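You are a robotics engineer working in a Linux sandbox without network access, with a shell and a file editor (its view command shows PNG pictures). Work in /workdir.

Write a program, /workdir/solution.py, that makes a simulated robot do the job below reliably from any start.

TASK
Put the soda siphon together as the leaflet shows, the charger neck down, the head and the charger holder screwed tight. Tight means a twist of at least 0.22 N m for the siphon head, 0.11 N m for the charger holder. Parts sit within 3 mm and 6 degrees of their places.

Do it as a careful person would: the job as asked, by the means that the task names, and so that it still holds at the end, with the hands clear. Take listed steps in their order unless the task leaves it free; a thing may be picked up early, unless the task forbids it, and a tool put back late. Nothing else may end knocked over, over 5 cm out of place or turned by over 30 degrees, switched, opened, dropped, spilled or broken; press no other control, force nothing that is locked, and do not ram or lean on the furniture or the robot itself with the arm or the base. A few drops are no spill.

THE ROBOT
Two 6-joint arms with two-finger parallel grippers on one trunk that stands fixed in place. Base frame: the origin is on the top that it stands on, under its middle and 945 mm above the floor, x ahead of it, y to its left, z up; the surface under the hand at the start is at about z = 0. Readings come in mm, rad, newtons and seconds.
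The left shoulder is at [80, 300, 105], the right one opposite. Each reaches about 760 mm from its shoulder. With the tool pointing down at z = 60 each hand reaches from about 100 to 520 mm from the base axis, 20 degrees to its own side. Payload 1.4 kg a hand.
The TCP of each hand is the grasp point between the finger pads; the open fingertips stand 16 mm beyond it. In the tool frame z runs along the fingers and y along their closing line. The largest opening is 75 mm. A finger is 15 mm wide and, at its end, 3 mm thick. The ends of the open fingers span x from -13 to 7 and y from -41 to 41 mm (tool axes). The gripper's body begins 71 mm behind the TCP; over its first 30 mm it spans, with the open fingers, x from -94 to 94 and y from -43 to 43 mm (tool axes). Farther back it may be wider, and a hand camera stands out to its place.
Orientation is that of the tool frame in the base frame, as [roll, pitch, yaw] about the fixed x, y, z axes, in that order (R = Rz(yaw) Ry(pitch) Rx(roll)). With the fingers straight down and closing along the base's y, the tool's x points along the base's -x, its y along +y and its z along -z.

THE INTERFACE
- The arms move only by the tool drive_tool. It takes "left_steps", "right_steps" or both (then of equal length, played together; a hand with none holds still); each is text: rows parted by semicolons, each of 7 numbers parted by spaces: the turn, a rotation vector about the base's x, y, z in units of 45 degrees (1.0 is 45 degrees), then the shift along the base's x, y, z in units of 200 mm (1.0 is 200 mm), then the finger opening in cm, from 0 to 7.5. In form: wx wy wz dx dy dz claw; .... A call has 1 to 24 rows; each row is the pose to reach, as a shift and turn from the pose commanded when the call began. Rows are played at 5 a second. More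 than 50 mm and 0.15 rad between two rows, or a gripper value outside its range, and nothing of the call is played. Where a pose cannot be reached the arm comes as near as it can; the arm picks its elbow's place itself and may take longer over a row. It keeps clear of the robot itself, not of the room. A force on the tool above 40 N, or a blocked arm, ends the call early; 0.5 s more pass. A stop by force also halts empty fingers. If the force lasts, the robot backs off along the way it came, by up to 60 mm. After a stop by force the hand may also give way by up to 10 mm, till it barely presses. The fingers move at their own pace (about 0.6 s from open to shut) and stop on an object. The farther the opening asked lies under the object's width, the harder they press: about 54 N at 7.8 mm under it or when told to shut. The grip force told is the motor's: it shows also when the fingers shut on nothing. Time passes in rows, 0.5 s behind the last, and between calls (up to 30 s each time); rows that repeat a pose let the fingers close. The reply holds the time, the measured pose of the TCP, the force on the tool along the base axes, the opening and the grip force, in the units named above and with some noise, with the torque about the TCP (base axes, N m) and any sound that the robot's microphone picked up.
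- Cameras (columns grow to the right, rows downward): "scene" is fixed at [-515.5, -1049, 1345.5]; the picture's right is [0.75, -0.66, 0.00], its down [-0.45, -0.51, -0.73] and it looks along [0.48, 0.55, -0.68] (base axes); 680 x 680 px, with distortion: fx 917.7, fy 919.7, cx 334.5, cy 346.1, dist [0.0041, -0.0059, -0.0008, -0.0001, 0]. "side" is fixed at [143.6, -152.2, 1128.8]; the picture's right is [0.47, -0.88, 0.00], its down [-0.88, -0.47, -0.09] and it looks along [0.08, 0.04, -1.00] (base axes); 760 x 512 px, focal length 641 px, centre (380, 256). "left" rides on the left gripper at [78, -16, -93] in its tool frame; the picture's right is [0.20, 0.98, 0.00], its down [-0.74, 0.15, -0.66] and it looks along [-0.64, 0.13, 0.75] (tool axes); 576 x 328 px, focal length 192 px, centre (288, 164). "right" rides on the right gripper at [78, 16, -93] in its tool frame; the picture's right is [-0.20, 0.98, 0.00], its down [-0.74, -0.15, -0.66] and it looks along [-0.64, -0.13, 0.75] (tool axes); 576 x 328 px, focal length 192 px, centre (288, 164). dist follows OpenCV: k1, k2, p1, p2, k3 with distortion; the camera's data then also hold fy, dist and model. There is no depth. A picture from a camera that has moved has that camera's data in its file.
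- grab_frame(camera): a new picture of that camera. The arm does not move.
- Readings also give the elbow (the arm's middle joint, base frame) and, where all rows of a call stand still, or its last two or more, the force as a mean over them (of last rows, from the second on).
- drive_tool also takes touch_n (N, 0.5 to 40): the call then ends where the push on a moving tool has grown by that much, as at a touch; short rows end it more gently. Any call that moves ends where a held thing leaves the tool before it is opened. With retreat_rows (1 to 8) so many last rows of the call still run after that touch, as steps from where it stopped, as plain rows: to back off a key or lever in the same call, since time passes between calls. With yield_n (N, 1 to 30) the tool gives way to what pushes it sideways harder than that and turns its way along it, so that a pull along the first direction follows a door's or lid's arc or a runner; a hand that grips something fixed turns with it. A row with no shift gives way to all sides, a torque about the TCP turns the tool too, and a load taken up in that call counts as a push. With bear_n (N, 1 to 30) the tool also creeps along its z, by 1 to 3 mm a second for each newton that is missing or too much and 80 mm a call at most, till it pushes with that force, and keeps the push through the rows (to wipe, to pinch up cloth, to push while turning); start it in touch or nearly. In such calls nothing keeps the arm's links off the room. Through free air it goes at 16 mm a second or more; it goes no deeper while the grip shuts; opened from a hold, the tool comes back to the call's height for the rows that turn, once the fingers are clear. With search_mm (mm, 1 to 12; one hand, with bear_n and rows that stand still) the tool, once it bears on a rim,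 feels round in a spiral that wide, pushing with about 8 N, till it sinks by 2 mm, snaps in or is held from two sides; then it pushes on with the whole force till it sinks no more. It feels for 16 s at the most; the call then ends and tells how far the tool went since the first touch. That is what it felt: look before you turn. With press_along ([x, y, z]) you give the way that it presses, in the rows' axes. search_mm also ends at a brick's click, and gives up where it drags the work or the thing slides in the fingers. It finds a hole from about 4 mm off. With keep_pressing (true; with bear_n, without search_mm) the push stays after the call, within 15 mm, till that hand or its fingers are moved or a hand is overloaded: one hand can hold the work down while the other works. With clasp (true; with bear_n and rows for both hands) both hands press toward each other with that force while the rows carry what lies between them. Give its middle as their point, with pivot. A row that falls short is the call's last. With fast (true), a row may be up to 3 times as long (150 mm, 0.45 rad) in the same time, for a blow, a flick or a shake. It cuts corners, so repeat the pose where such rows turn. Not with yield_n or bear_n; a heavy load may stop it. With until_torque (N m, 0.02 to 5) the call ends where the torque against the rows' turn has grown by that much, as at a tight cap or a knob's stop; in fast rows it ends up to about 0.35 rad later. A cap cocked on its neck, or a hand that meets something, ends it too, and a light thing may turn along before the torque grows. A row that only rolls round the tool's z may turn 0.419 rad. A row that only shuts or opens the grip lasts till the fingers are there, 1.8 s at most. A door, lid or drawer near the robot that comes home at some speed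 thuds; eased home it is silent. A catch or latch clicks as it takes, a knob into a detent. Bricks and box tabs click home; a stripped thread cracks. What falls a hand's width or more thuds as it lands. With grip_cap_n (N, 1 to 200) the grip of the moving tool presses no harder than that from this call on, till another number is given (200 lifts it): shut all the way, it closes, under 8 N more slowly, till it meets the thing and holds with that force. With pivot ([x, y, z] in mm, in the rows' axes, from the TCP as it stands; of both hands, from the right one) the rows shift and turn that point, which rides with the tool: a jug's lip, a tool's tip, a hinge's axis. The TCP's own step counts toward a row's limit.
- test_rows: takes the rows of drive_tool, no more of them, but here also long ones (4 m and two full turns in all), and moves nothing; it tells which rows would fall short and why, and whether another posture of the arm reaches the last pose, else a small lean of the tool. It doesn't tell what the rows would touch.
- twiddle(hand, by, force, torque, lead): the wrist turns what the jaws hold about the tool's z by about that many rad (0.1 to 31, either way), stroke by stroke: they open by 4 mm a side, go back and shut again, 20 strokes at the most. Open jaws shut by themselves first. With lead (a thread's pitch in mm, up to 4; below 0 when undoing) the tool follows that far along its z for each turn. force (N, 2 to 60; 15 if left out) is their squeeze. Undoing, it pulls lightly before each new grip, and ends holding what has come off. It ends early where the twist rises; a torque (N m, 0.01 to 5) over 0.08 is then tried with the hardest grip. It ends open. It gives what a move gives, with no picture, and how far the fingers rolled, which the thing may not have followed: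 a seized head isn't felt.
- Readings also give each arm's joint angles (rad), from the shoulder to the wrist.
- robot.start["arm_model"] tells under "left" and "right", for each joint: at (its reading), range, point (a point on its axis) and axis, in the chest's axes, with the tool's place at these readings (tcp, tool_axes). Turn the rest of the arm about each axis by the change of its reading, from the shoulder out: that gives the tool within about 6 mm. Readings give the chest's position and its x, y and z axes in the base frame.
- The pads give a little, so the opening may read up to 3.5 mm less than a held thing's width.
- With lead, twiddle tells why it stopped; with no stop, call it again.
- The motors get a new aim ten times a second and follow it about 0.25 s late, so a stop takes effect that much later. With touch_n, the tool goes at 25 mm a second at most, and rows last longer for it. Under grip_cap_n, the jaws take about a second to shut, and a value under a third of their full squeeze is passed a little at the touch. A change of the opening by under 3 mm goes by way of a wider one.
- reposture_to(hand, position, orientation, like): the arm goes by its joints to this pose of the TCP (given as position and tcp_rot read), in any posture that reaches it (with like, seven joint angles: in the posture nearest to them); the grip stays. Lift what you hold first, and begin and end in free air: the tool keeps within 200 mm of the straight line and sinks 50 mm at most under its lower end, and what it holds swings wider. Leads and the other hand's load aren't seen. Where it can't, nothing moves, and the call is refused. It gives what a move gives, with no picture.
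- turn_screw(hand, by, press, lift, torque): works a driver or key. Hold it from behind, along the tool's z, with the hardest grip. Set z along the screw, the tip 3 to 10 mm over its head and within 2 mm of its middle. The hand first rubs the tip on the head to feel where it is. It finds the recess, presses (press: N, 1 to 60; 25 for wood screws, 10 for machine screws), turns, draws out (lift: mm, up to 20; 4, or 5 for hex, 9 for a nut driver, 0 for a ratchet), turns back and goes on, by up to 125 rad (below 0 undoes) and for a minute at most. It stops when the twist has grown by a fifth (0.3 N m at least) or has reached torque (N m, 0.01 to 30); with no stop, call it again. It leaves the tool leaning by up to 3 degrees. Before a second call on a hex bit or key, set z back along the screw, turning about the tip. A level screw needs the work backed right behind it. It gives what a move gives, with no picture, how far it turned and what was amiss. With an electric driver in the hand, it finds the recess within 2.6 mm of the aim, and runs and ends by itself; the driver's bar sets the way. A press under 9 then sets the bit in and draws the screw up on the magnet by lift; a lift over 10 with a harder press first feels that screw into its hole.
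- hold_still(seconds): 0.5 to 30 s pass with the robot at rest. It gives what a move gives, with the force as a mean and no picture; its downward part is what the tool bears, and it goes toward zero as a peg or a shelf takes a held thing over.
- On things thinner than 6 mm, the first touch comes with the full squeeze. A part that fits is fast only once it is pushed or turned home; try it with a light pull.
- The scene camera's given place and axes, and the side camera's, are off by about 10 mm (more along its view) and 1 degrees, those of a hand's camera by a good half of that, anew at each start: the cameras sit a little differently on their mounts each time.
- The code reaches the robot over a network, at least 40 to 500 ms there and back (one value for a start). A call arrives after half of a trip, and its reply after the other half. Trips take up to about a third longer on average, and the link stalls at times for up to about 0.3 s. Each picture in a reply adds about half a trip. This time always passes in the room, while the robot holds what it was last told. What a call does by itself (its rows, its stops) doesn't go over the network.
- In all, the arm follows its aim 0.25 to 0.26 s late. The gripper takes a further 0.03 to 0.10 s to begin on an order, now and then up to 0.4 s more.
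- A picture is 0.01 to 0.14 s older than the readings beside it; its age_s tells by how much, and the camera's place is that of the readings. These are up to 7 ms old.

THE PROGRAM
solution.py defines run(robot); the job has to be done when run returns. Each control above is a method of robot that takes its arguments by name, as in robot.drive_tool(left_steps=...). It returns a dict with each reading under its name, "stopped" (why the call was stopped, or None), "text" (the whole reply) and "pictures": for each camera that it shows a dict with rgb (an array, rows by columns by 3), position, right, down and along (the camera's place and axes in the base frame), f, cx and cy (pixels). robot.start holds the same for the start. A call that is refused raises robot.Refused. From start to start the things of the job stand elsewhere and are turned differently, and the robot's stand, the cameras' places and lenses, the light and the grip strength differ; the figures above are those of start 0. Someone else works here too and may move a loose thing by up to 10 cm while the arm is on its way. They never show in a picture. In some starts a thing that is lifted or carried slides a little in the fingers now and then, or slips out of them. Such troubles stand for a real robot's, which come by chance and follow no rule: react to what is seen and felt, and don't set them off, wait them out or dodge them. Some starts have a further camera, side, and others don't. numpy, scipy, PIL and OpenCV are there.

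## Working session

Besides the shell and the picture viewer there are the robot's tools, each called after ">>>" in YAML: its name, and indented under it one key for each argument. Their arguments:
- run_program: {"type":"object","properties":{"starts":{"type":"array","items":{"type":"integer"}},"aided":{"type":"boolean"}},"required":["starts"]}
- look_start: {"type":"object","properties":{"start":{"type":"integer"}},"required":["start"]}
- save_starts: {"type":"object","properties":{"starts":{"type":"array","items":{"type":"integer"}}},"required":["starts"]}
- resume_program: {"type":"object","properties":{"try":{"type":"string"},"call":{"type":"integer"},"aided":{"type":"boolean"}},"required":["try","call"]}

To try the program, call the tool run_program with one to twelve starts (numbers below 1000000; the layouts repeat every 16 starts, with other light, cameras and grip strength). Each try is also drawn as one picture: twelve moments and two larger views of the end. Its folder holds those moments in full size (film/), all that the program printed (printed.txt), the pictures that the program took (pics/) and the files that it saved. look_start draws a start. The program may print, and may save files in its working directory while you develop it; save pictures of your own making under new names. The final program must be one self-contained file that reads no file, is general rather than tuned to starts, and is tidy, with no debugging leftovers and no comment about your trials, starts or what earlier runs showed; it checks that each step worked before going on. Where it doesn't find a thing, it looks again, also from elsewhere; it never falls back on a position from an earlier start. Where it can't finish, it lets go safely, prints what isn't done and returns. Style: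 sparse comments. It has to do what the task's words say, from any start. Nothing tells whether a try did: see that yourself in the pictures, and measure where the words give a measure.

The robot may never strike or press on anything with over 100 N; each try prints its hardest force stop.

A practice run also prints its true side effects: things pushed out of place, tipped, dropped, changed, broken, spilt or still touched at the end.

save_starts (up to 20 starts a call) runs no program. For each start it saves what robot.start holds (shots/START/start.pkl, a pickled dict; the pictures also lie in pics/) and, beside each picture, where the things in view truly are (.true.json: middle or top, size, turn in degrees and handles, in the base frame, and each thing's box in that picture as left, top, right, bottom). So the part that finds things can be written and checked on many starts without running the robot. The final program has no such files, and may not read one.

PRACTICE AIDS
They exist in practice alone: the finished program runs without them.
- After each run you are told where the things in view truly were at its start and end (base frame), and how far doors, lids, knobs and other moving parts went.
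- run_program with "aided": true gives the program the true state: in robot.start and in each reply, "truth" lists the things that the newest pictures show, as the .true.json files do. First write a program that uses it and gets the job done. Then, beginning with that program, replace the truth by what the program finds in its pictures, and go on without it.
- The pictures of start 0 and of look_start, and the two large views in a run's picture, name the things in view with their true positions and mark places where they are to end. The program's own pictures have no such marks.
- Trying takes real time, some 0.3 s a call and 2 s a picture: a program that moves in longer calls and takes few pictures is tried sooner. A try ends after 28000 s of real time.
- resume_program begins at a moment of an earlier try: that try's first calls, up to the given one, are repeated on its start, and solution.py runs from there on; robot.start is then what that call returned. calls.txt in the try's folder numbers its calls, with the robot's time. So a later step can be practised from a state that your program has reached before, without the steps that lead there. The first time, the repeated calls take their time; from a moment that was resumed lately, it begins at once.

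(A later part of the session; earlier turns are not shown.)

```bash
cd /workdir && cat src/g_job.py
```

```text
# ---------------------------------------------------------------- the siphon

@dataclass
class Thread:
    """Pitch, the twist aimed at, and where and how far off upright (degrees) the fingers turn the cap."""
    pitch: float
    twist: float
    z: float
    tilts: tuple
    force: float


@dataclass
class Fit:
    """Heights of a part's lower end over the bottle's foot: at the mouth, on the way in, put in, and when home.

    From below `guided` it slides home by itself."""
    mouth: float
    stages: tuple
    rest: float
    home: float
    thread: Thread = None
    guided: float = 0


FITS = {
    'measuring sleeve': Fit(180, (170, 143), 130.3, 130.3, guided=153),
    'riser tube': Fit(189.3, (179, 140, 90, 42), 29, 29, guided=70),
    'siphon head': Fit(199, (186, 179, 172), 178, 172, Thread(2.0, 0.44, 63, (45, 55, 65), 40)),
    'charger': Fit(235.5, (225,), 217.5, 217.5),
    'charger holder': Fit(282, (270, 242, 234, 227), 230.8, 226.3, Thread(1.5, 0.36, 48, (50, 60, 70), 30))}
STEADYING = grips(BOTTLE, 40, (114, 90, 4), (122, 90, 4), (124, 95, 4))
LONGEST_STROKE, WIND_UP, FIRM_TWIST = 125 * DEG, 0.03 / DEG, 0.22

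Arc = namedtuple('Arc', 'merit tilt start end')
Station = namedtuple('Station', 'merit arm grip R')


def stacked(heights):
    """Outline and hull of the bottle with these parts on it. The charger leans loosely, so it is in the hull only."""
    shape = hull = BOTTLE
    for part, z in heights.items():
        shape, hull = shape if part.shape is CHARGER else shape.topped(part.shape, z), hull.topped(part.hull, z)
    return dict(shape=shape, hull=hull)


class Job(Handler):
    def __init__(self, robot):
        super().__init__(robot)
        self.fitted, self.to_do = {}, list(self.parts[1:])

    def stack(self, part, z):
        if z is None:
            self.fitted.pop(part, None)
        else:
            self.fitted[part], part.p, part.lost = z, None, False
        vars(self.bottle).update(stacked(self.fitted))

    # Where to work

    def seatings(self, part, keys=None, gone=()):
        fit = FITS[part.name]
        depth = fit.mouth - fit.stages[-1]
        keys = keys or [(arm, grip) for arm, grip in self.ways_to_hold(part) if grip.final]
        touching = [self.bottle, part, *gone] + [self.charger] * (part is self.holder)
        return self.stances(keys, self.bottle.at(fit.stages[-1]), self.bottle.axis, [depth / 2, depth + 25], touching)

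    def arc(self, arm, part, gone=()):
        """The best slant and the azimuths between which a hand can turn a cap."""
        fit, best = FITS[part.name], Arc(-1, 0, 0, 0)
        p, opening = self.bottle.at(fit.home + fit.thread.z + 3), Grip.on(part.shape, 0, fit.thread.z, 0).opening
        azimuths = span(np.pi, 4 * DEG) + bearing(p - ARM_BASE * [1, arm.side, 1])
        for tilt in np.array(fit.thread.tilts) * DEG:
            R = slanted(level(azimuths), tilt)
            q, room = arm.solve(np.array([p + 0 * way_out(R), p + 55 * way_out(R)]), R)
            ok = (room[0] > 0.08) & (room[1] > 0.02)
            ok[ok] = self.gaps(arm, q[:, ok], opening, touching=[self.bottle, part, *gone]).min((0, 2)) > 15
            for a, b in np.flatnonzero(np.diff(np.r_[0, ok, 0])).reshape(-1, 2):
                middle, swept = (azimuths[a] + azimuths[b - 1]) / 2, min(azimuths[b - 1] - azimuths[a], LONGEST_STROKE)
                merit = (swept - 30 * DEG) / (75 * DEG) - 0.2 * abs(tilt - 55 * DEG)
                best = max(best, Arc(merit, tilt, middle + swept / 2, middle - swept / 2))
        return best

    def station(self, part, gone=()):
        """The best way for one hand to steady the bottle while the other turns a cap."""
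        best = Station(-1, None, None, None)
        for arm in self.arms:
            for grip in STEADYING:
                merit, R = self.stance(arm, grip, self.bottle.p, UP, [], [self.bottle, part, *gone])
                if merit - grip.cost > max(best.merit, 0):
                    with arm.supposed_at(arm.reaching(*onto(grip, self.bottle.p, UP, R))):
                        merit = min(merit - grip.cost, self.arc(self.other(arm), part, gone).merit)
                    best = max(best, Station(merit, arm, grip, R), key=lambda station: station.merit)
        return best

    def transfer_merit(self, part, gone):
        """How well the bottle's place suits bringing a part onto it."""
        puts = self.seatings(part, gone=gone)
        if part.lost or top_merit(puts) <= 0:
            return top_merit(puts)
        takes = self.takes(part, gone)
        merit = max(best_move(takes, puts).merit, GOOD + 0.05 if part.shown == WHOLE else 0.3)
        with suppose(self.bottle, p=None):
            in_the_way = top_merit(takes) < GOOD and top_merit(self.takes(part, gone)) > max(top_merit(takes), 0) + 0.1
        return min(merit, top_merit(puts), top_merit(takes) if in_the_way else merit)

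    def workability(self, foot, enough):
        """How well the steps still to do would go with the bottle there."""
        merit, heights = 2, dict(self.fitted)
        for i, part in enumerate(self.to_do):
            gone = self.to_do[:i]
            with suppose(self.bottle, p=foot, axis=UP, **stacked(heights)):
                if FITS[part.name].thread:
                    merit = min(merit, self.station(part, gone).merit)
                if part not in self.fitted and merit > enough:
                    merit = min(merit, self.transfer_merit(part, gone))
            if merit <= enough:
                break
            heights[part] = FITS[part.name].home
        return merit

    def place_bottle(self):
        """Stand the bottle where both hands can work on it, unless they can where it is; tells whether it was moved."""
        bottle = self.bottle
        best = (self.workability(bottle.p, 0) if bottle.axis[2] > 0.9 else -1) + 0.15, None, None
        if best[0] > (0.35 if self.fitted else GOOD + 0.15):
            return False
        takes = self.takes(bottle)
        keys = [key for key in takes if takes[key].merit > 0]
        spots = grid(np.arange(210, 420, 25.0), span(175, 25), [0])
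        spots = spots[np.argsort(norm(spots - [335, 0, 0]) + 0.35 * norm(spots - bottle.p))]
        for tried, (foot, _, _) in enumerate(self.free_rests(bottle, spots)):
            puts = self.stances(keys, foot, UP, [35], [bottle])
            merit = max(best_move(takes, puts).merit, GOOD - 0.1)
            if merit > best[0]:
                best = max(best, (min(merit, self.workability(foot, best[0])), foot), key=lambda b: b[0])
            if best[0] > 1 - 0.008 * tried:
                break
        if best[1] is not None:
            arm = self.fetch(bottle, self.stances(self.ways_to_hold(bottle), best[1], UP, [35], [bottle]))
            self.put_down(arm, best[1], UP)
            self.park(arm)
        return best[1] is not None

    # Putting a part in

    def over(self, arm, height):
        """The tool pose that has the held part on the bottle's axis; the holder first seeks the charger's top."""
        p = self.bottle.at(height)
        if arm.part is self.holder:
            p = p + across(self.charger.at(CHARGER.height) - p, UP) * np.clip((height - 250) / 40, 0, 0.6)
        return onto(arm.part, p, self.bottle.axis, arm.pose()[1])

    def height(self, part):
        return (part.at(0) - self.bottle.p) @ self.bottle.axis

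    def expect(self, part, z):
        part.p, part.axis, part.shown = self.bottle.at(z), self.bottle.axis, WHOLE
        if part is self.charger:
            self.belief.reset(part, 3, 6 * DEG, 10)
        else:
            self.belief.reset(part, np.array([2, 2, 5]), 2 * DEG, part.shape.height)

    def watch(self, arm):
        """Both hands look at the held part and at what it goes onto; returns what neither sees."""
        part, bottle = arm.part, self.bottle
        self.unsettle(part, 0.3, 0.3 * DEG)
        self.unsettle(bottle, 0.3, 0)
        things = [bottle, part] + [self.charger] * bool(part is self.holder and self.height(part) > 275)
        seen = self.look(arm, part, bottle) + self.look(self.other(arm), *things)
        return [thing for thing in things if thing not in seen]

    def post(self, arm, earlier):
        """Send the free hand to look across the direction in which the held part's place is least sure."""
        part, fit, helper = arm.part, FITS[arm.part.name], self.other(arm)
        unsure = np.r_[np.linalg.eigh(self.belief.spread(part, self.bottle, part.at(0))[:2, :2])[1][:, 1], 0]
        p, R = self.over(arm, fit.stages[-1])
        swept = np.vstack([arm.q, arm.reaching(np.array([p, (p + arm.pose()[0]) / 2, p + 50 * way_out(R)]), R)])
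        X, (foot, axis) = self.bottle.at(fit.mouth + 5), part.pose()
        with arm.supposed_at(swept), suppose(part, arm=None, p=foot, axis=axis):
            q = self.viewpoint(helper, X, [190, 220, 260], [5, 15, 30],
                               lambda ray: ray[:, 2] - 4 * (ray @ unsure) ** 2 + unlike(ray, earlier), self.bottle)
        self.travel(helper, q, FULL_OPEN)
        earlier.append(helper.gaze(X))

    def centre(self, arm, height):
        """Line the held part up with the bottle at that height; tells how far off it may still be."""
        part = arm.part
        for _ in range(4):
            self.settle(arm, *self.over(arm, height), about=part.at(0))
            self.watch(arm)
            p, R = self.over(arm, height)
            foot, axis = part.pose()
            if norm(across(p + R @ part.p - foot, UP)) < 0.7 and norm(axis - self.bottle.axis) < 1.5 * DEG:
                break
        return np.sqrt(np.linalg.eigvalsh(self.belief.spread(part, self.bottle, part.at(0))[:2, :2])[1])

    def lower(self, arm):
        """Lower the held part stage by stage, lifting it off a rim that it catches on; tells whether it went in."""
        part, fit = arm.part, FITS[arm.part.name]
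        for height in fit.stages:
            for attempt in range(3):
                if attempt:
                    self.centre(arm, self.height(part) + 4)
                self.glide(arm, *self.over(arm, height), step=8, about=part.at(0))
                if self.height(part) < fit.guided:
                    return True
                self.watch(arm)
                if self.height(part) < max(height + 4, fit.rest + 3):
                    break
            else:
                return False
        return True

    def insert(self, arm):
        part, fit, rays = arm.part, FITS[arm.part.name], []
        held = self.held(arm)
        merit, R = self.seatings(part, [(arm, held)])[arm, held]
        if merit <= 0:
            self.setbacks[arm, arm.grip] += 1
            raise Trouble(f'the {part.name} has turned in the hand')
        self.travel(arm, arm.reaching(*onto(part, self.bottle.at(fit.mouth + 25), self.bottle.axis, R)))
        if part is self.holder:
            self.expect(self.charger, self.fitted[self.charger])
        self.unsettle(part, 2, 3 * DEG)
        self.look(arm, part, self.bottle)
        blind = 0
        for attempt in range(6):
            self.post(arm, rays)
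            if unseen := self.watch(arm):
                blind += 1
                if blind == 3:
                    self.bottle.lost = self.bottle in unseen
                    raise Trouble(f'the {unseen[0].name} is not seen where it should be')
            elif (self.centre(arm, fit.mouth + 5) < 1.2 or attempt) and self.lower(arm):
                self.let_go(arm)
                return
            if self.height(part) < fit.mouth + 2:
                self.nudge(arm, (fit.mouth + 6 - self.height(part)) * UP, step=10)
        raise Trouble(f'the {part.name} does not go in')

    def seated(self, part, z, posted=None, votes=1):
        """Whether views agree that a part sits on the bottle at height z. If it sits amiss, its pose is kept."""
        self.stack(part, None)
        X, rays, sightings = self.bottle.at((z + part.shape.height + 130) / 2), [], []
        while abs(votes) < 2 and len(rays) < 6:
            self.expect(part, z)
            arm = posted or self.arms[len(rays) % 2]
            if posted:
                self.look(self.other(arm), self.bottle, part)
            else:
                self.park(self.other(arm))
                q = self.viewpoint(arm, X, [200, 230, 260], [15, 25, 35],
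                                   lambda ray: 2 * ray[:, 2] + unlike(ray, rays), part, self.bottle)
                self.travel(arm, q, FULL_OPEN)
            posted = None
            rays.append(arm.gaze(X))
            seen = self.look(arm, self.bottle, part)
            off, lean = self.height(part) - z, norm(part.axis - self.bottle.axis)
            aside = norm(across(part.at(max(FITS[part.name].stages[0] - z, 0)) - self.bottle.p, self.bottle.axis))
            good = len(seen) == 2 and abs(off) < 3 and aside < 5.5 and lean < (20 if part is self.charger else 5) * DEG
            votes += 1 if good else -1
            if part in seen and off > -3:
                sightings.append(part.pose())
        if votes > 0:
            self.stack(part, z)
        else:
            part.lost = len(sightings) < max(2, len(rays) - 1)
            part.p, part.axis = np.mean(sightings or [part.pose()], 0)
        return votes > 0

    def check_top(self):
        """Make sure that the last part put in loosely is still there; if not, it has to be put in again."""
        for part, z in list(self.fitted.items())[-1:]:
            if not FITS[part.name].thread:
                self.to_do.insert(0, part)
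                if not self.seated(part, z):
                    raise Trouble(f'the {part.name} has come off')
                self.to_do.remove(part)

    def fit(self, part, again):
        rest, home = FITS[part.name].rest, FITS[part.name].home
        if again and part.p is None or self.on_bottle(part):
            if any(self.seated(part, z, votes=0) for z in sorted({home, rest})):
                return
        self.park(*self.arms)
        if part.lost:
            self.locate(part)
        if (self.place_bottle() or again) and not self.on_bottle(part):
            self.check_top()
            self.park(*self.arms)
        arm = self.fetch(part, self.seatings(part))
        self.insert(arm)
        if not self.seated(part, rest, self.other(arm)):
            raise Trouble(f'the {part.name} does not sit right')

    # Screwing a cap on

    def ring(self, arm, part, arc, azimuths, press=0):
        p = self.bottle.at(self.fitted[part] + FITS[part.name].thread.z)
        return arm.reaching(p - np.multiply.outer(press, UP), slanted(level(np.array(azimuths)), arc.tilt))

    def stroke(self, arm, part, arc, angle, force):
        """Shut the jaws on the cap at the arc's start and turn it."""
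        t = np.linspace(0, 1, int(angle / (7 * DEG)) + 2)
        q = self.ring(arm, part, arc, arc.start - angle * t, t * angle / (60 * DEG))
        self.play(arm, np.vstack([q[:1], q[:1], q]), openings=[arm.grip.opening] + [0] * (len(q) + 1), grip_cap_n=force)
        if arm.width < arm.grip.width - 5:
            raise Trouble(f'the fingers have slipped off the {part.name}')

    def swing_back(self, arm, part, arc, angle):
        """Open the jaws, go back by the angle turned, and look again."""
        fit = FITS[part.name]
        self.stack(part, max(self.fitted[part] - angle / (2 * np.pi) * fit.thread.pitch, fit.home))
        q = self.ring(arm, part, arc, np.linspace(arc.start - angle, arc.start, int(angle / (16 * DEG)) + 2))
        path = np.vstack([arm.aim, q[1:], q[-1:]])
        self.play(arm, path, openings=[arm.grip.opening] * len(path), fast=True)
        self.belief.loosen(self.bottle, np.array([0.7, 0.7, 0]), 0.2 * DEG, 115)
        self.look(arm, self.bottle)

    def snug(self, arm, part, arc):
        """Turn on in small steps, with the hardest grip, until both arms feel the twist."""
        aim, steady, swept, strain = FITS[part.name].thread.twist, self.other(arm), 0, 0
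        while swept < 7 * np.pi:
            self.stroke(arm, part, arc, 0, 200)
            angle, step = 0, 8 * DEG
            while angle + step <= arc.start - arc.end:
                azimuths = arc.start - angle - step * np.array([0.5, 1, 1, 1])
                self.play(arm, self.ring(arm, part, arc, azimuths, 1), keep=1)
                angle, twist = angle + step, (arm.torque[2] - steady.torque[2]) / 2
                strain += step * max(twist - FIRM_TWIST, 0)
                if twist > aim or strain > 2.5 * DEG:
                    return
                step = np.clip((aim - twist) / WIND_UP, 3 * DEG, (10 if swept + angle < np.pi / 2 else 16) * DEG)
            swept += angle
            self.swing_back(arm, part, arc, angle)
        raise Trouble(f'the {part.name} does not get tight')

    def tighten(self, part):
        fit = FITS[part.name]
        self.charger.p = None if self.charger in self.fitted else self.charger.p
        self.park(*self.arms)
        self.place_bottle()
        merit, steady, grip, R = self.station(part)
        if merit <= 0:
            raise Trouble(f'the hands find no room to screw the {part.name} on')
        self.approach(steady, self.bottle, grip, R)
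        self.shut(steady, self.bottle)
        self.belief.loosen(self.bottle, np.array([1.5, 1.5, 0]), 0.3 * DEG, 115)
        self.look(steady, self.bottle)
        arm = self.other(steady)
        arc = self.arc(arm, part)
        if arc.merit <= 0:
            raise Trouble(f'the {arm.name} hand has no room to turn the {part.name}')
        grip = Grip.on(self.bottle.shape, fit.thread.force, self.fitted[part] + fit.thread.z, arc.tilt / DEG)
        self.approach(arm, self.bottle, grip, slanted(level(arc.start), arc.tilt))
        while (free := (self.fitted[part] - fit.home) / fit.thread.pitch * 2 * np.pi - 20 * DEG) > 5 * DEG:
            angle = free / np.ceil(free / (arc.start - arc.end))
            self.stroke(arm, part, arc, angle, grip.force)
            self.swing_back(arm, part, arc, angle)
        self.snug(arm, part, arc)
        self.withdraw(arm)
        self.withdraw(steady)
        self.belief.loosen(self.bottle, np.array([3, 3, 0]), 0.3 * DEG)
        if not self.seated(part, fit.home):
            if not part.lost and self.height(part) < fit.rest + 3:
                self.stack(part, np.clip(self.height(part) - 1, fit.home, fit.rest))
            raise Trouble(f'the {part.name} is not screwed home')

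    # The whole job

    def mount(self, part, again):
        if self.leaflet.p is None:
            self.survey()
        self.empty_hands()
        if self.bottle.lost:
            self.locate(self.bottle)
        if part not in self.fitted:
            self.fit(part, again)
        if FITS[part.name].thread:
            self.tighten(part)

    def clear_away(self):
        for _ in range(3):
            with suppress(Trouble):
                return self.empty_hands()
        for arm in self.arms:
            with suppress(Trouble):
                if arm.part:
                    self.let_go(arm)
                self.park(arm)

    def assemble(self):
        troubles = {part: Counter() for part in self.to_do}
        while self.to_do:
            part, met = self.to_do[0], troubles[self.to_do[0]]
            if met.total() >= 20 or max(met.values(), default=0) >= 8:
                print(f'Not done: {", ".join(part.name for part in self.to_do)}.')
                break
            try:
                self.mount(part, bool(met))
                print(f'The {self.to_do.pop(0).name} is in place.')
            except Trouble as trouble:
                met[str(trouble)] += 1
                print(f'Working on the {part.name}: {trouble}.')
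        self.clear_away()


def run(robot):
    Job(robot).assemble()
```

```bash
cd /workdir && cat src/a_geom.py src/c_world.py
```

```text
"""Assemble a soda siphon with two arms: sleeve, riser tube, head, charger, holder.

Lengths are in mm, angles in rad. A round part's pose is the middle of its lower end and its axis.
"""
from collections import Counter, namedtuple
from contextlib import contextmanager, suppress
from dataclasses import dataclass, field, replace
from functools import cache, cached_property, lru_cache

import cv2
import numpy as np
from numpy.lib.stride_tricks import sliding_window_view
from scipy.spatial.transform import Rotation

UP = np.array([0.0, 0.0, 1.0])
DEG = np.pi / 180


class Trouble(Exception):
    """A step did not work out."""


@contextmanager
def suppose(thing, **changes):
    """Let a thing's attributes be other than they are, for planning."""
    kept = {name: getattr(thing, name) for name in changes}
    vars(thing).update(changes)
    try:
        yield
    finally:
        vars(thing).update(kept)


def norm(v):
    return np.sqrt(np.square(v).sum(-1))


def unit(v):
    v = np.asarray(v, float)
    return v / (norm(v)[..., None] + 1e-12)


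def dot(a, b):
    return (a * b).sum(-1)


def across(v, axis):
    return v - dot(v, axis)[..., None] * axis


def skew(v):
    return np.array([[0, -v[2], v[1]], [v[2], 0, -v[0]], [-v[1], v[0], 0]])


def turn(rotvec):
    return Rotation.from_rotvec(np.reshape(rotvec, (-1, 3))).as_matrix().reshape(np.shape(rotvec) + (3,))


def rotvec(R):
    return Rotation.from_matrix(R).as_rotvec()


def swing(a, b):
    """The shortest turn that takes direction a to b, as a rotation vector."""
    c = np.cross(a, b)
    return unit(c) * np.arctan2(norm(c), dot(a, b))[..., None]


def level(azimuth):
    return np.stack([np.cos(azimuth), np.sin(azimuth), 0 * azimuth], -1)


def compass(n):
    return level(np.arange(n) * 2 * np.pi / n)


def bearing(v):
    return np.arctan2(v[..., 1], v[..., 0])


def slanted(ahead, tilt, axis=UP):
    """Tool axes that point down `axis`, raised by `tilt` toward `ahead`, the jaws across both."""
    c, s = (np.asarray(f(tilt))[..., None] for f in (np.cos, np.sin))
    x, z = -ahead * c - axis * s, ahead * s - axis * c
    return np.stack([x, np.cross(z, x), z], -1)


def basis(axis, side):
    side = unit(across(np.asarray(side, float), axis))
    return np.stack([axis, side, np.cross(axis, side)], -1)


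def grid(*axes):
    return np.stack(np.meshgrid(*axes, indexing='ij'), -1).reshape(-1, len(axes))


def span(limit, step):
    n = int(limit / step + 0.5)
    return np.arange(-n, n + 1) * float(step)


# ---------------------------------------------------------------- the arm's build

ARM_BASE = np.array([60.0, 300.0, 0.0])
SHOULDER_OUT, SHOULDER_UP, UPPER_ARM, FOREARM, FOREARM_RISE = 20.0, 105.1, 264.0, 245.0, 60.0
WRIST, HAND, CRANK = 74.0, 166.3, 44.0
JOINT_LOW = np.array([-2.56, -1.51, 0.06, -1.51, 0.06, -2.03])
JOINT_HIGH = np.array([2.99, 2.03, 3.03, 1.515, 3.08, 2.03])
FULL_OPEN = 75.0


def links(q, side):
    """Joint centres, tool place and tool axes for joint angles q (..., 6); the right arm mirrors the left."""
    out = level(-q[..., 0])
    normal = np.cross(UP, out)

    def pitched(a):
        return out * np.sin(a)[..., None] + UP * np.cos(a)[..., None]

    fore, wrist = q[..., 1] + q[..., 2], q[..., 1] + q[..., 2] + q[..., 3]
    shoulder = ARM_BASE + SHOULDER_OUT * out + SHOULDER_UP * UP
    elbow = shoulder + UPPER_ARM * pitched(q[..., 1])
    crook = elbow + FOREARM_RISE * pitched(fore - np.pi / 2)
    pitch = crook + FOREARM * pitched(fore)
    u, v = pitched(wrist), pitched(wrist - np.pi / 2)
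    yaw = pitch + WRIST * u
    s5, c5, s6, c6 = (f(q[..., i])[..., None] for i in (4, 5) for f in (np.sin, np.cos))
    z, y = u * s5 - normal * c5, normal * s5 + u * c5
    x, y = -v * c6 - y * s6, y * c6 - v * s6
    mirror = np.array([1, side, 1])
    joints = np.stack([shoulder, elbow, crook + 45 * pitched(fore), pitch, yaw + 60 * v, yaw], -2) * mirror
    return joints, (yaw + HAND * z + CRANK * x) * mirror, np.stack([x, y * side, z], -1) * mirror[:, None]


def forward(q, side):
    return links(q, side)[1:]


def inverse(p, R, side, error):
    """Joint angles for tool poses, and how far their readings stay inside the range (below 0: out of reach)."""
    mirror = np.array([1, side, 1])
    x, z = R[..., 0] * mirror, R[..., 2] * mirror
    yaw = p * mirror - HAND * z - CRANK * x - ARM_BASE
    x, z = np.broadcast_to(x, yaw.shape), np.broadcast_to(z, yaw.shape)
    q1 = -bearing(yaw)
    out = level(-q1)
    normal = np.cross(UP, out)
    q5 = np.arccos(np.clip(-dot(z, normal), -1, 1))
    wrist = np.arctan2(dot(z, out), z[..., 2]) % (2 * np.pi)
    r = dot(yaw, out) - SHOULDER_OUT - WRIST * np.sin(wrist)
    h = yaw[..., 2] - SHOULDER_UP - WRIST * np.cos(wrist)
    reach, fore = np.hypot(r, h), np.hypot(FOREARM, FOREARM_RISE)
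    bend = np.arccos(np.clip((reach ** 2 - UPPER_ARM ** 2 - fore ** 2) / (2 * UPPER_ARM * fore), -1, 1))
    q2 = np.arctan2(r, h) - np.arctan2(fore * np.sin(bend), UPPER_ARM + fore * np.cos(bend))
    q3 = bend + np.arctan2(FOREARM_RISE, FOREARM)
    v = -out * np.cos(wrist)[..., None] + UP * np.sin(wrist)[..., None]
    q6 = np.arctan2(-dot(x, np.cross(v, z)), -dot(x, v))
    q = np.stack([q1, q2, q3, wrist - q2 - q3, q5, q6], -1)
    room = np.minimum(q - error - JOINT_LOW, JOINT_HIGH - q + error).min(-1)
    return q, np.minimum(room, np.minimum(bend - 0.3, np.sin(q5) - 0.25))


def jacobian(q, side):
    """Shift and turn of the tool for each joint (6 by 6)."""
    p, R = forward(q + np.vstack([np.zeros(6), 1e-5 * np.eye(6)]), side)
    return np.hstack([p[1:] - p[0], rotvec(R[1:] @ R[0].T)]).T / 1e-5


def beads(a, b, n):
    return np.linspace(np.array(a, float), np.array(b, float), n)


def hand_balls(opening, side):
    """Balls (x, y, z, radius) that cover gripper, camera and, last, the fingers, in tool axes."""
    body = [(x, y, -84, 19) for x in (-80, -45, -10) for y in (-32, 0, 32)]
    body += [(-44, 0, z, 36) for z in (-112, -140)]
    body += list(beads((5, -8 * side, -125, 9), (64, -15 * side, -106, 9), 5)) + [(84, -17 * side, -100, 19)]
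    finger = [(-35, 14, -57, 17), (-5, 15, -55, 17), (-24, 6, -30, 11), (-2, 8, -30, 12),
              (-10, 3, -10, 8), (2, 4, -10, 8), (-4, 2, 4, 6), (3, 2, 11, 5)]
    return np.array(body + [(x, s * (y + opening / 2), z, r) for x, y, z, r in finger for s in (1, -1)])


UPPER_BALLS, LINK_BALLS, BODY_BALLS = 6, 14, 31


def arm_balls(q, side, opening, load=None):
    """Middles (..., n, 3) and radii of balls that cover the arm and what it carries."""
    joints, p, R = links(q, side)
    t = np.linspace(0, 1, UPPER_BALLS)[:, None]
    upper = joints[..., :1, :] * (1 - t) + joints[..., 1:2, :] * t
    fore = joints[..., 2:3, :] * (1 - t) + joints[..., 3:4, :] * t
    hand = hand_balls(opening, side)
    if load is not None:
        hand = np.vstack([hand, load])
    middles = p[..., None, :] + hand[:, :3] @ np.swapaxes(R, -1, -2)
    radii = np.r_[50, 44, 42, 42, 50, 56, 52, 42, 38, 38, 40, 48, 42, 44, hand[:, 3]]
    return np.concatenate([upper, fore, joints[..., 4:, :], middles], -2), radii


def corner_gap(r, h):
    return np.hypot(np.maximum(r, 0), np.maximum(h, 0)) + np.minimum(np.maximum(r, h), 0)


def ball_gap(X, balls):
    squared = dot(X, X)[..., None] - 2 * X @ balls[:, :3].T + dot(balls[:, :3], balls[:, :3])
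    return (np.sqrt(np.abs(squared)) - balls[:, 3]).min(-1)


# ---------------------------------------------------------------- what is where

CAMERA_AT = np.array([77.9, -15.7, -93.1])
CAMERA_AXES = turn(rotvec([[0.2031, 0.9792, 0], [-0.7385, 0.153, -0.6567], [-0.643, 0.1334, 0.7542]]))
JOINT_OFFSET = np.array([0.9, 0.9, 0.9, 1.2, 1.8, 1.8]) * DEG
JOINT_PLAY = np.array([0.35, 0.3, 0.3, 0.5, 0.7, 0.7]) * DEG
GATE = 6
BLOCK_HALF, PLATE_HALF = np.array([75.0, 30, 26]), np.array([36.0, 100, 10])
MAST = np.c_[beads((0, 0, 110), (-165, 0, 630), 18), np.full(18, 32.0)]


class Arm:
    """`error` holds what the joint readings lack: six lasting offsets, then six of passing play.

    The soft joints have to be commanded by `lead` beyond the readings that they are to come to."""

    def __init__(self, name, side, first):
        self.name, self.side, self.slot = name, side, slice(first, first + 12)
        self.error, self.lead = np.zeros(12), np.zeros(6)
        self.eye = CAMERA_AT * [1, side, 1]
        self.lens = np.diag([side, 1, 1]) @ CAMERA_AXES @ np.diag([1, side, 1])
        self.opening = self.width = FULL_OPEN
        self.read = self.command = self.force = self.torque = None
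        self.white = self.part = self.grip = self.way_out = None
        self.calibrated = False

    @property
    def bias(self):
        return self.error[:6] + self.error[6:]

    @property
    def q(self):
        return self.read + self.bias

    @property
    def aim(self):
        return self.command - self.lead + self.bias

    @property
    def pressing(self):
        return self.force[2] > 7 or norm(self.force[:2]) > 10

    def pose(self):
        return forward(self.q, self.side)

    def balls(self):
        X, radii = arm_balls(self.q, self.side, self.width)
        return np.c_[X.reshape(-1, 3), np.resize(radii, X.size // 3)]

    def gaze(self, X):
        p, R = self.pose()
        return unit(X - p - R @ self.eye)

    def solve(self, p, R):
        return inverse(p, R, self.side, self.bias)

    def reaching(self, p, R):
        return self.solve(p, R)[0]

    def supposed_at(self, q):
        return suppose(self, read=q - self.bias)

    def correct(self, step):
        self.error += step


class Part:
    """A round part; while `arm` carries it, its pose is kept in tool axes."""

    def __init__(self, name, shape, colour=None, coloured=None, p=None):
        self.name, self.shape, self.hull = name, shape, shape
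        self.colour, self.coloured, self.shown = colour, coloured, WHOLE
        self.p, self.axis = p, UP
        self.arm = self.slot = None
        self.lost = self.vivid = False

    def frame(self):
        return self.arm.pose() if self.arm else (np.zeros(3), np.eye(3))

    def pose(self):
        p, R = self.frame()
        return p + R @ self.p, R @ self.axis

    def at(self, z):
        p, axis = self.pose()
        return p + z * axis

    def bounds(self):
        return self.at(self.shape.height / 2), np.hypot(self.shape.height / 2, self.shape.radius) + 1

    def gap(self, X, hull=False):
        p, axis = self.pose()
        return (self.hull if hull else self.shape).gap(norm(across(X - p, axis)), (X - p) @ axis)

    def balls(self):
        """Balls that cover the part, from its lower end up, in the frame that its pose is kept in."""
        ring, balls = compass(8) @ (turn(swing(UP, self.axis))).T, []
        for z in np.linspace(4, self.hull.height - 4, int(self.hull.height / 13)):
            radius = self.hull.radius_at(z) + 1
            size = min(radius, z + 10, 31)
            middles = self.p + z * self.axis + (ring * (radius - size) if radius - size > 5 else np.zeros((1, 3)))
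            balls.append(np.c_[middles, np.full(len(middles), size)])
        return np.vstack(balls)

    def correct(self, step):
        if self.p is not None:
            self.p, self.axis = self.p + step[:3], turn(step[3:]) @ self.axis


class Box:
    lost = False

    def __init__(self, half, p=None):
        self.half, self.p, self.R, self.slot = np.array(half, float), p, np.eye(3), None

    def bounds(self):
        return self.p, norm(self.half)

    def gap(self, X, hull=False):
        d = np.abs((X - self.p) @ self.R) - self.half
        return norm(np.maximum(d, 0)) + np.minimum(d.max(-1), 0)

    def correct(self, step):
        if self.p is not None:
            self.p = self.p + across(step[:3], UP)


def carry(twist, source, target):
    """A shift and turn (6 rows) about `source`, restated about `target`."""
    return np.vstack([twist[:3] - skew(target - source) @ twist[3:], twist[3:]])


class Belief:
    """One Kalman filter over the arms' joint errors and the parts' poses."""

    def __init__(self, arms, parts):
        self.bodies = list(arms) + list(parts)
        self.P = np.diag(np.r_[JOINT_OFFSET, JOINT_PLAY, JOINT_OFFSET, JOINT_PLAY, np.zeros(6 * len(parts))] ** 2)
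        for i, part in enumerate(parts):
            part.slot = slice(24 + 6 * i, 30 + 6 * i)

    def reset(self, part, shift, lean, about=0):
        """Forget a part's past: its point at height `about` is known to `shift`, its axis to `lean`."""
        self.P[part.slot] = self.P[:, part.slot] = 0
        self.loosen(part, shift, lean, about)

    def tie(self, box, part):
        """A box's place is from now on corrected along with a part's."""
        self.P[box.slot] = self.P[part.slot]
        self.P[:, box.slot] = self.P[:, part.slot]

    def loosen(self, part, shift, lean, about=0):
        L = carry(np.diag(np.r_[np.ones(3) * shift, np.ones(3) * lean]), about * part.axis, np.zeros(3))
        self.P[part.slot, part.slot] += L @ L.T

    def wander(self, arm, travel):
        play = slice(arm.slot.start + 6, arm.slot.stop)
        keep = np.exp(-travel / 0.25)
        arm.error[6:] *= keep
        self.P[play] *= keep[:, None]
        self.P[:, play] *= keep
        self.P[play, play] += np.diag(JOINT_PLAY ** 2 * (1 - keep ** 2) + np.minimum(0.5 * travel, 0.1 * DEG) ** 2)

    def twist(self, body, X):
        """How a body moves at X with the filter's state."""
        H = np.zeros((6, len(self.P)))
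        if isinstance(body, Arm):
            H[:, body.slot] = np.tile(carry(jacobian(body.q, body.side), body.pose()[0], X), 2)
            return H
        H[:, body.slot] = carry(np.kron(np.eye(2), body.frame()[1]), body.at(0), X)
        return H + self.twist(body.arm, X) if body.arm else H

    def spread(self, a, b, X, axis=UP):
        """Covariance of two bodies' relative shift at X and their relative lean."""
        H = self.twist(a, X) - self.twist(b, X)
        H[3:] = across(H[3:].T, axis).T
        return H @ self.P @ H.T

    def doubt(self, a, b, X, axis=UP):
        C = self.spread(a, b, X, axis)
        return tuple(np.sqrt(np.linalg.eigvalsh(C[i:i + 3, i:i + 3])[-1]) for i in (0, 3))

    def update(self, H, miss, noise, gate=np.inf):
        S = np.linalg.inv(H @ self.P @ H.T + noise)
        surprise = np.sqrt(miss @ S @ miss)
        if surprise < gate:
            K = self.P @ H.T @ S
            self.P -= K @ H @ self.P
            self.P = (self.P + self.P.T) / 2
            for body in self.bodies:
                body.correct((K @ miss)[body.slot])
        return surprise

    def observe(self, arm, part, sight, eye, gate):
        ray, reach = unit(sight.pivot - eye), norm(sight.pivot - eye)
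        along, sideways = np.outer(ray, ray), np.eye(3) - np.outer(ray, ray)
        noise = np.linalg.inv(sight.info + np.diag([1e-5] * 3 + [1.0] * 3))
        miss = noise @ (sight.info + sight.prior) @ np.r_[sight.shift, rotvec(sight.R)]
        noise[:3, :3] += (0.0015 * reach) ** 2 * sideways + (0.4 / sight.girth * reach) ** 2 * along
        noise[3:, 3:] += (0.25 * DEG) ** 2 * along + (1.0 * DEG) ** 2 * sideways
        return self.update(self.twist(part, sight.pivot) - self.twist(arm, sight.pivot), miss, noise, gate)


class World:
    def __init__(self):
        self.left, self.right = self.arms = Arm('left', 1, 0), Arm('right', -1, 12)
        self.bottle, self.sleeve, self.riser, self.head, self.charger, self.holder = self.parts = (
            Part('bottle', BOTTLE, ((-0.45, 0, 0.02), (0.45, 0.08, 0.08)), (25, 130)),
            Part('measuring sleeve', SLEEVE, ((0, -0.02, -0.02), (0.5, 0.08, 0.08)), (8, 48)),
            Part('riser tube', RISER, ((-0.6, -0.5, -0.5), (0.6, 0.22, 0.18)), (162, 169)),
            Part('siphon head', HEAD, ((-1.25, 0, -0.03), (0.5, 0.1, 0.1)), (6, 36)),
            Part('charger', CHARGER, ((-0.7, 0.22, 0.7), (0.6, 0.13, 0.22)), (26, 58)),
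            Part('charger holder', HOLDER, ((-0.8, 0.95, 0.03), (0.6, 0.3, 0.15)), (10, 54)))
        self.head.hull = HEAD_WITH_LEVER
        self.charger.vivid = self.holder.vivid = True
        self.block, self.leaflet = self.boxes = Box(BLOCK_HALF), Box((157, 218, 49))
        self.belief = Belief(self.arms, self.parts + self.boxes)
        self.stands = [Part('stand', Shape([(r, 0), (r, 100)]), p=np.array(p, float))
                       for r, p in ((52, ARM_BASE), (52, ARM_BASE * [1, -1, 1]), (54, (0, 0, 0)))]
        self.stands += [Box(PLATE_HALF, ARM_BASE * [1, side, 1] + PLATE_HALF * UP) for side in (1, -1)]
        self.readings = None

    def other(self, arm):
        return self.right if arm is self.left else self.left

    def solids(self, *but):
        return [s for s in (*self.parts, *self.boxes, *self.stands) if s.p is not None and s not in but]

    def blockers(self, *but):
        return [s for s in self.solids(*but) if not s.lost]

    def note(self, reply):
        self.readings = {name: value for name, value in reply.items() if name != 'pictures'}
        for arm in self.arms:
            read = np.array(reply[arm.name + '_joint angles'], float)[[0, 1, 3, 4, 5, 6]]
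            if arm.read is not None:
                self.belief.wander(arm, np.maximum(np.abs(read - arm.read) - 0.001, 0))
            arm.read, arm.width = read, reply[arm.name + '_gripper_width']
            arm.force, arm.torque = (np.array(reply[arm.name + key], float) for key in ('_force', '_ft_torque'))

    def hand_view(self, arm, picture):
        """A hand's picture. The camera's seat on the hand is settled by how it sees the open fingers."""
        view = View(picture)
        view.eye, view.R = arm.eye, arm.lens
        if not arm.calibrated and arm.width > FULL_OPEN - 1:
            sight = find_fingers(view)
            if sight.quality > 0.5:
                arm.eye, arm.lens, arm.calibrated = arm.eye - sight.R.T @ sight.shift, arm.lens @ sight.R, True
            view = View(picture)
            view.eye, view.R = arm.eye, arm.lens
        for piece in finger_corners(arm.width) + [HOUSING]:
            view.cover(piece)
        self.aim(arm, view)
        return view

    def aim(self, arm, view, part=None):
        """Give a hand's picture its camera's present place, and tell it what stands in the way."""
        p, R = arm.pose()
        view.eye, view.R, view.white = p + R @ arm.eye, arm.lens @ R.T, arm.white
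        view.balls = np.vstack([self.other(arm).balls(), arm.balls()[:2 * UPPER_BALLS], MAST])
        view.solids = self.blockers(part)

    def sight(self, arm, view, part):
        self.aim(arm, view, part)
        middle = part.at(np.clip(part.shown, 0, part.shape.height).mean())
        doubt, lean = self.belief.doubt(part, arm, middle, part.pose()[1])
        return find_round(view, part, doubt + 1.5, lean + 1.0 * DEG)

    def see(self, arm, view, part, stricter=0):
        """Look for a part where it is believed to be; if it is there, learn from it."""
        sight = self.sight(arm, view, part)
        sure = part.arm or part is self.bottle and sight.count > 60
        good = sight.quality > (0.38 if sure else 0.44) + stricter and sight.count >= 20
        return good and self.belief.observe(arm, part, sight, view.eye, GATE) < GATE

    def unsettle(self, part, shift, lean):
        """Allow that a part has slid between the jaws, or else over the counter."""
        normal, about = (np.array([0, 1, 0]), -part.p @ part.axis) if part.arm else (UP, part.shape.height / 2)
        self.belief.loosen(part, shift * (1 - 0.9 * normal), lean * (0.1 + 0.9 * normal), about)

    def follow(self, arm, view, part):
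        """Like `see`, but the part may have slid a little. A held one that is mostly hidden is not sought farther."""
        if self.see(arm, view, part):
            return True
        if part.arm and len(view.visible(*view.edge_points(part.shape, *part.pose()))[0]) < 30:
            return False
        kept = self.belief.P.copy()
        self.unsettle(part, 6, 8 * DEG)
        seen = self.see(arm, view, part, 0.1)
        if not seen:
            self.belief.P = kept
        return seen
```

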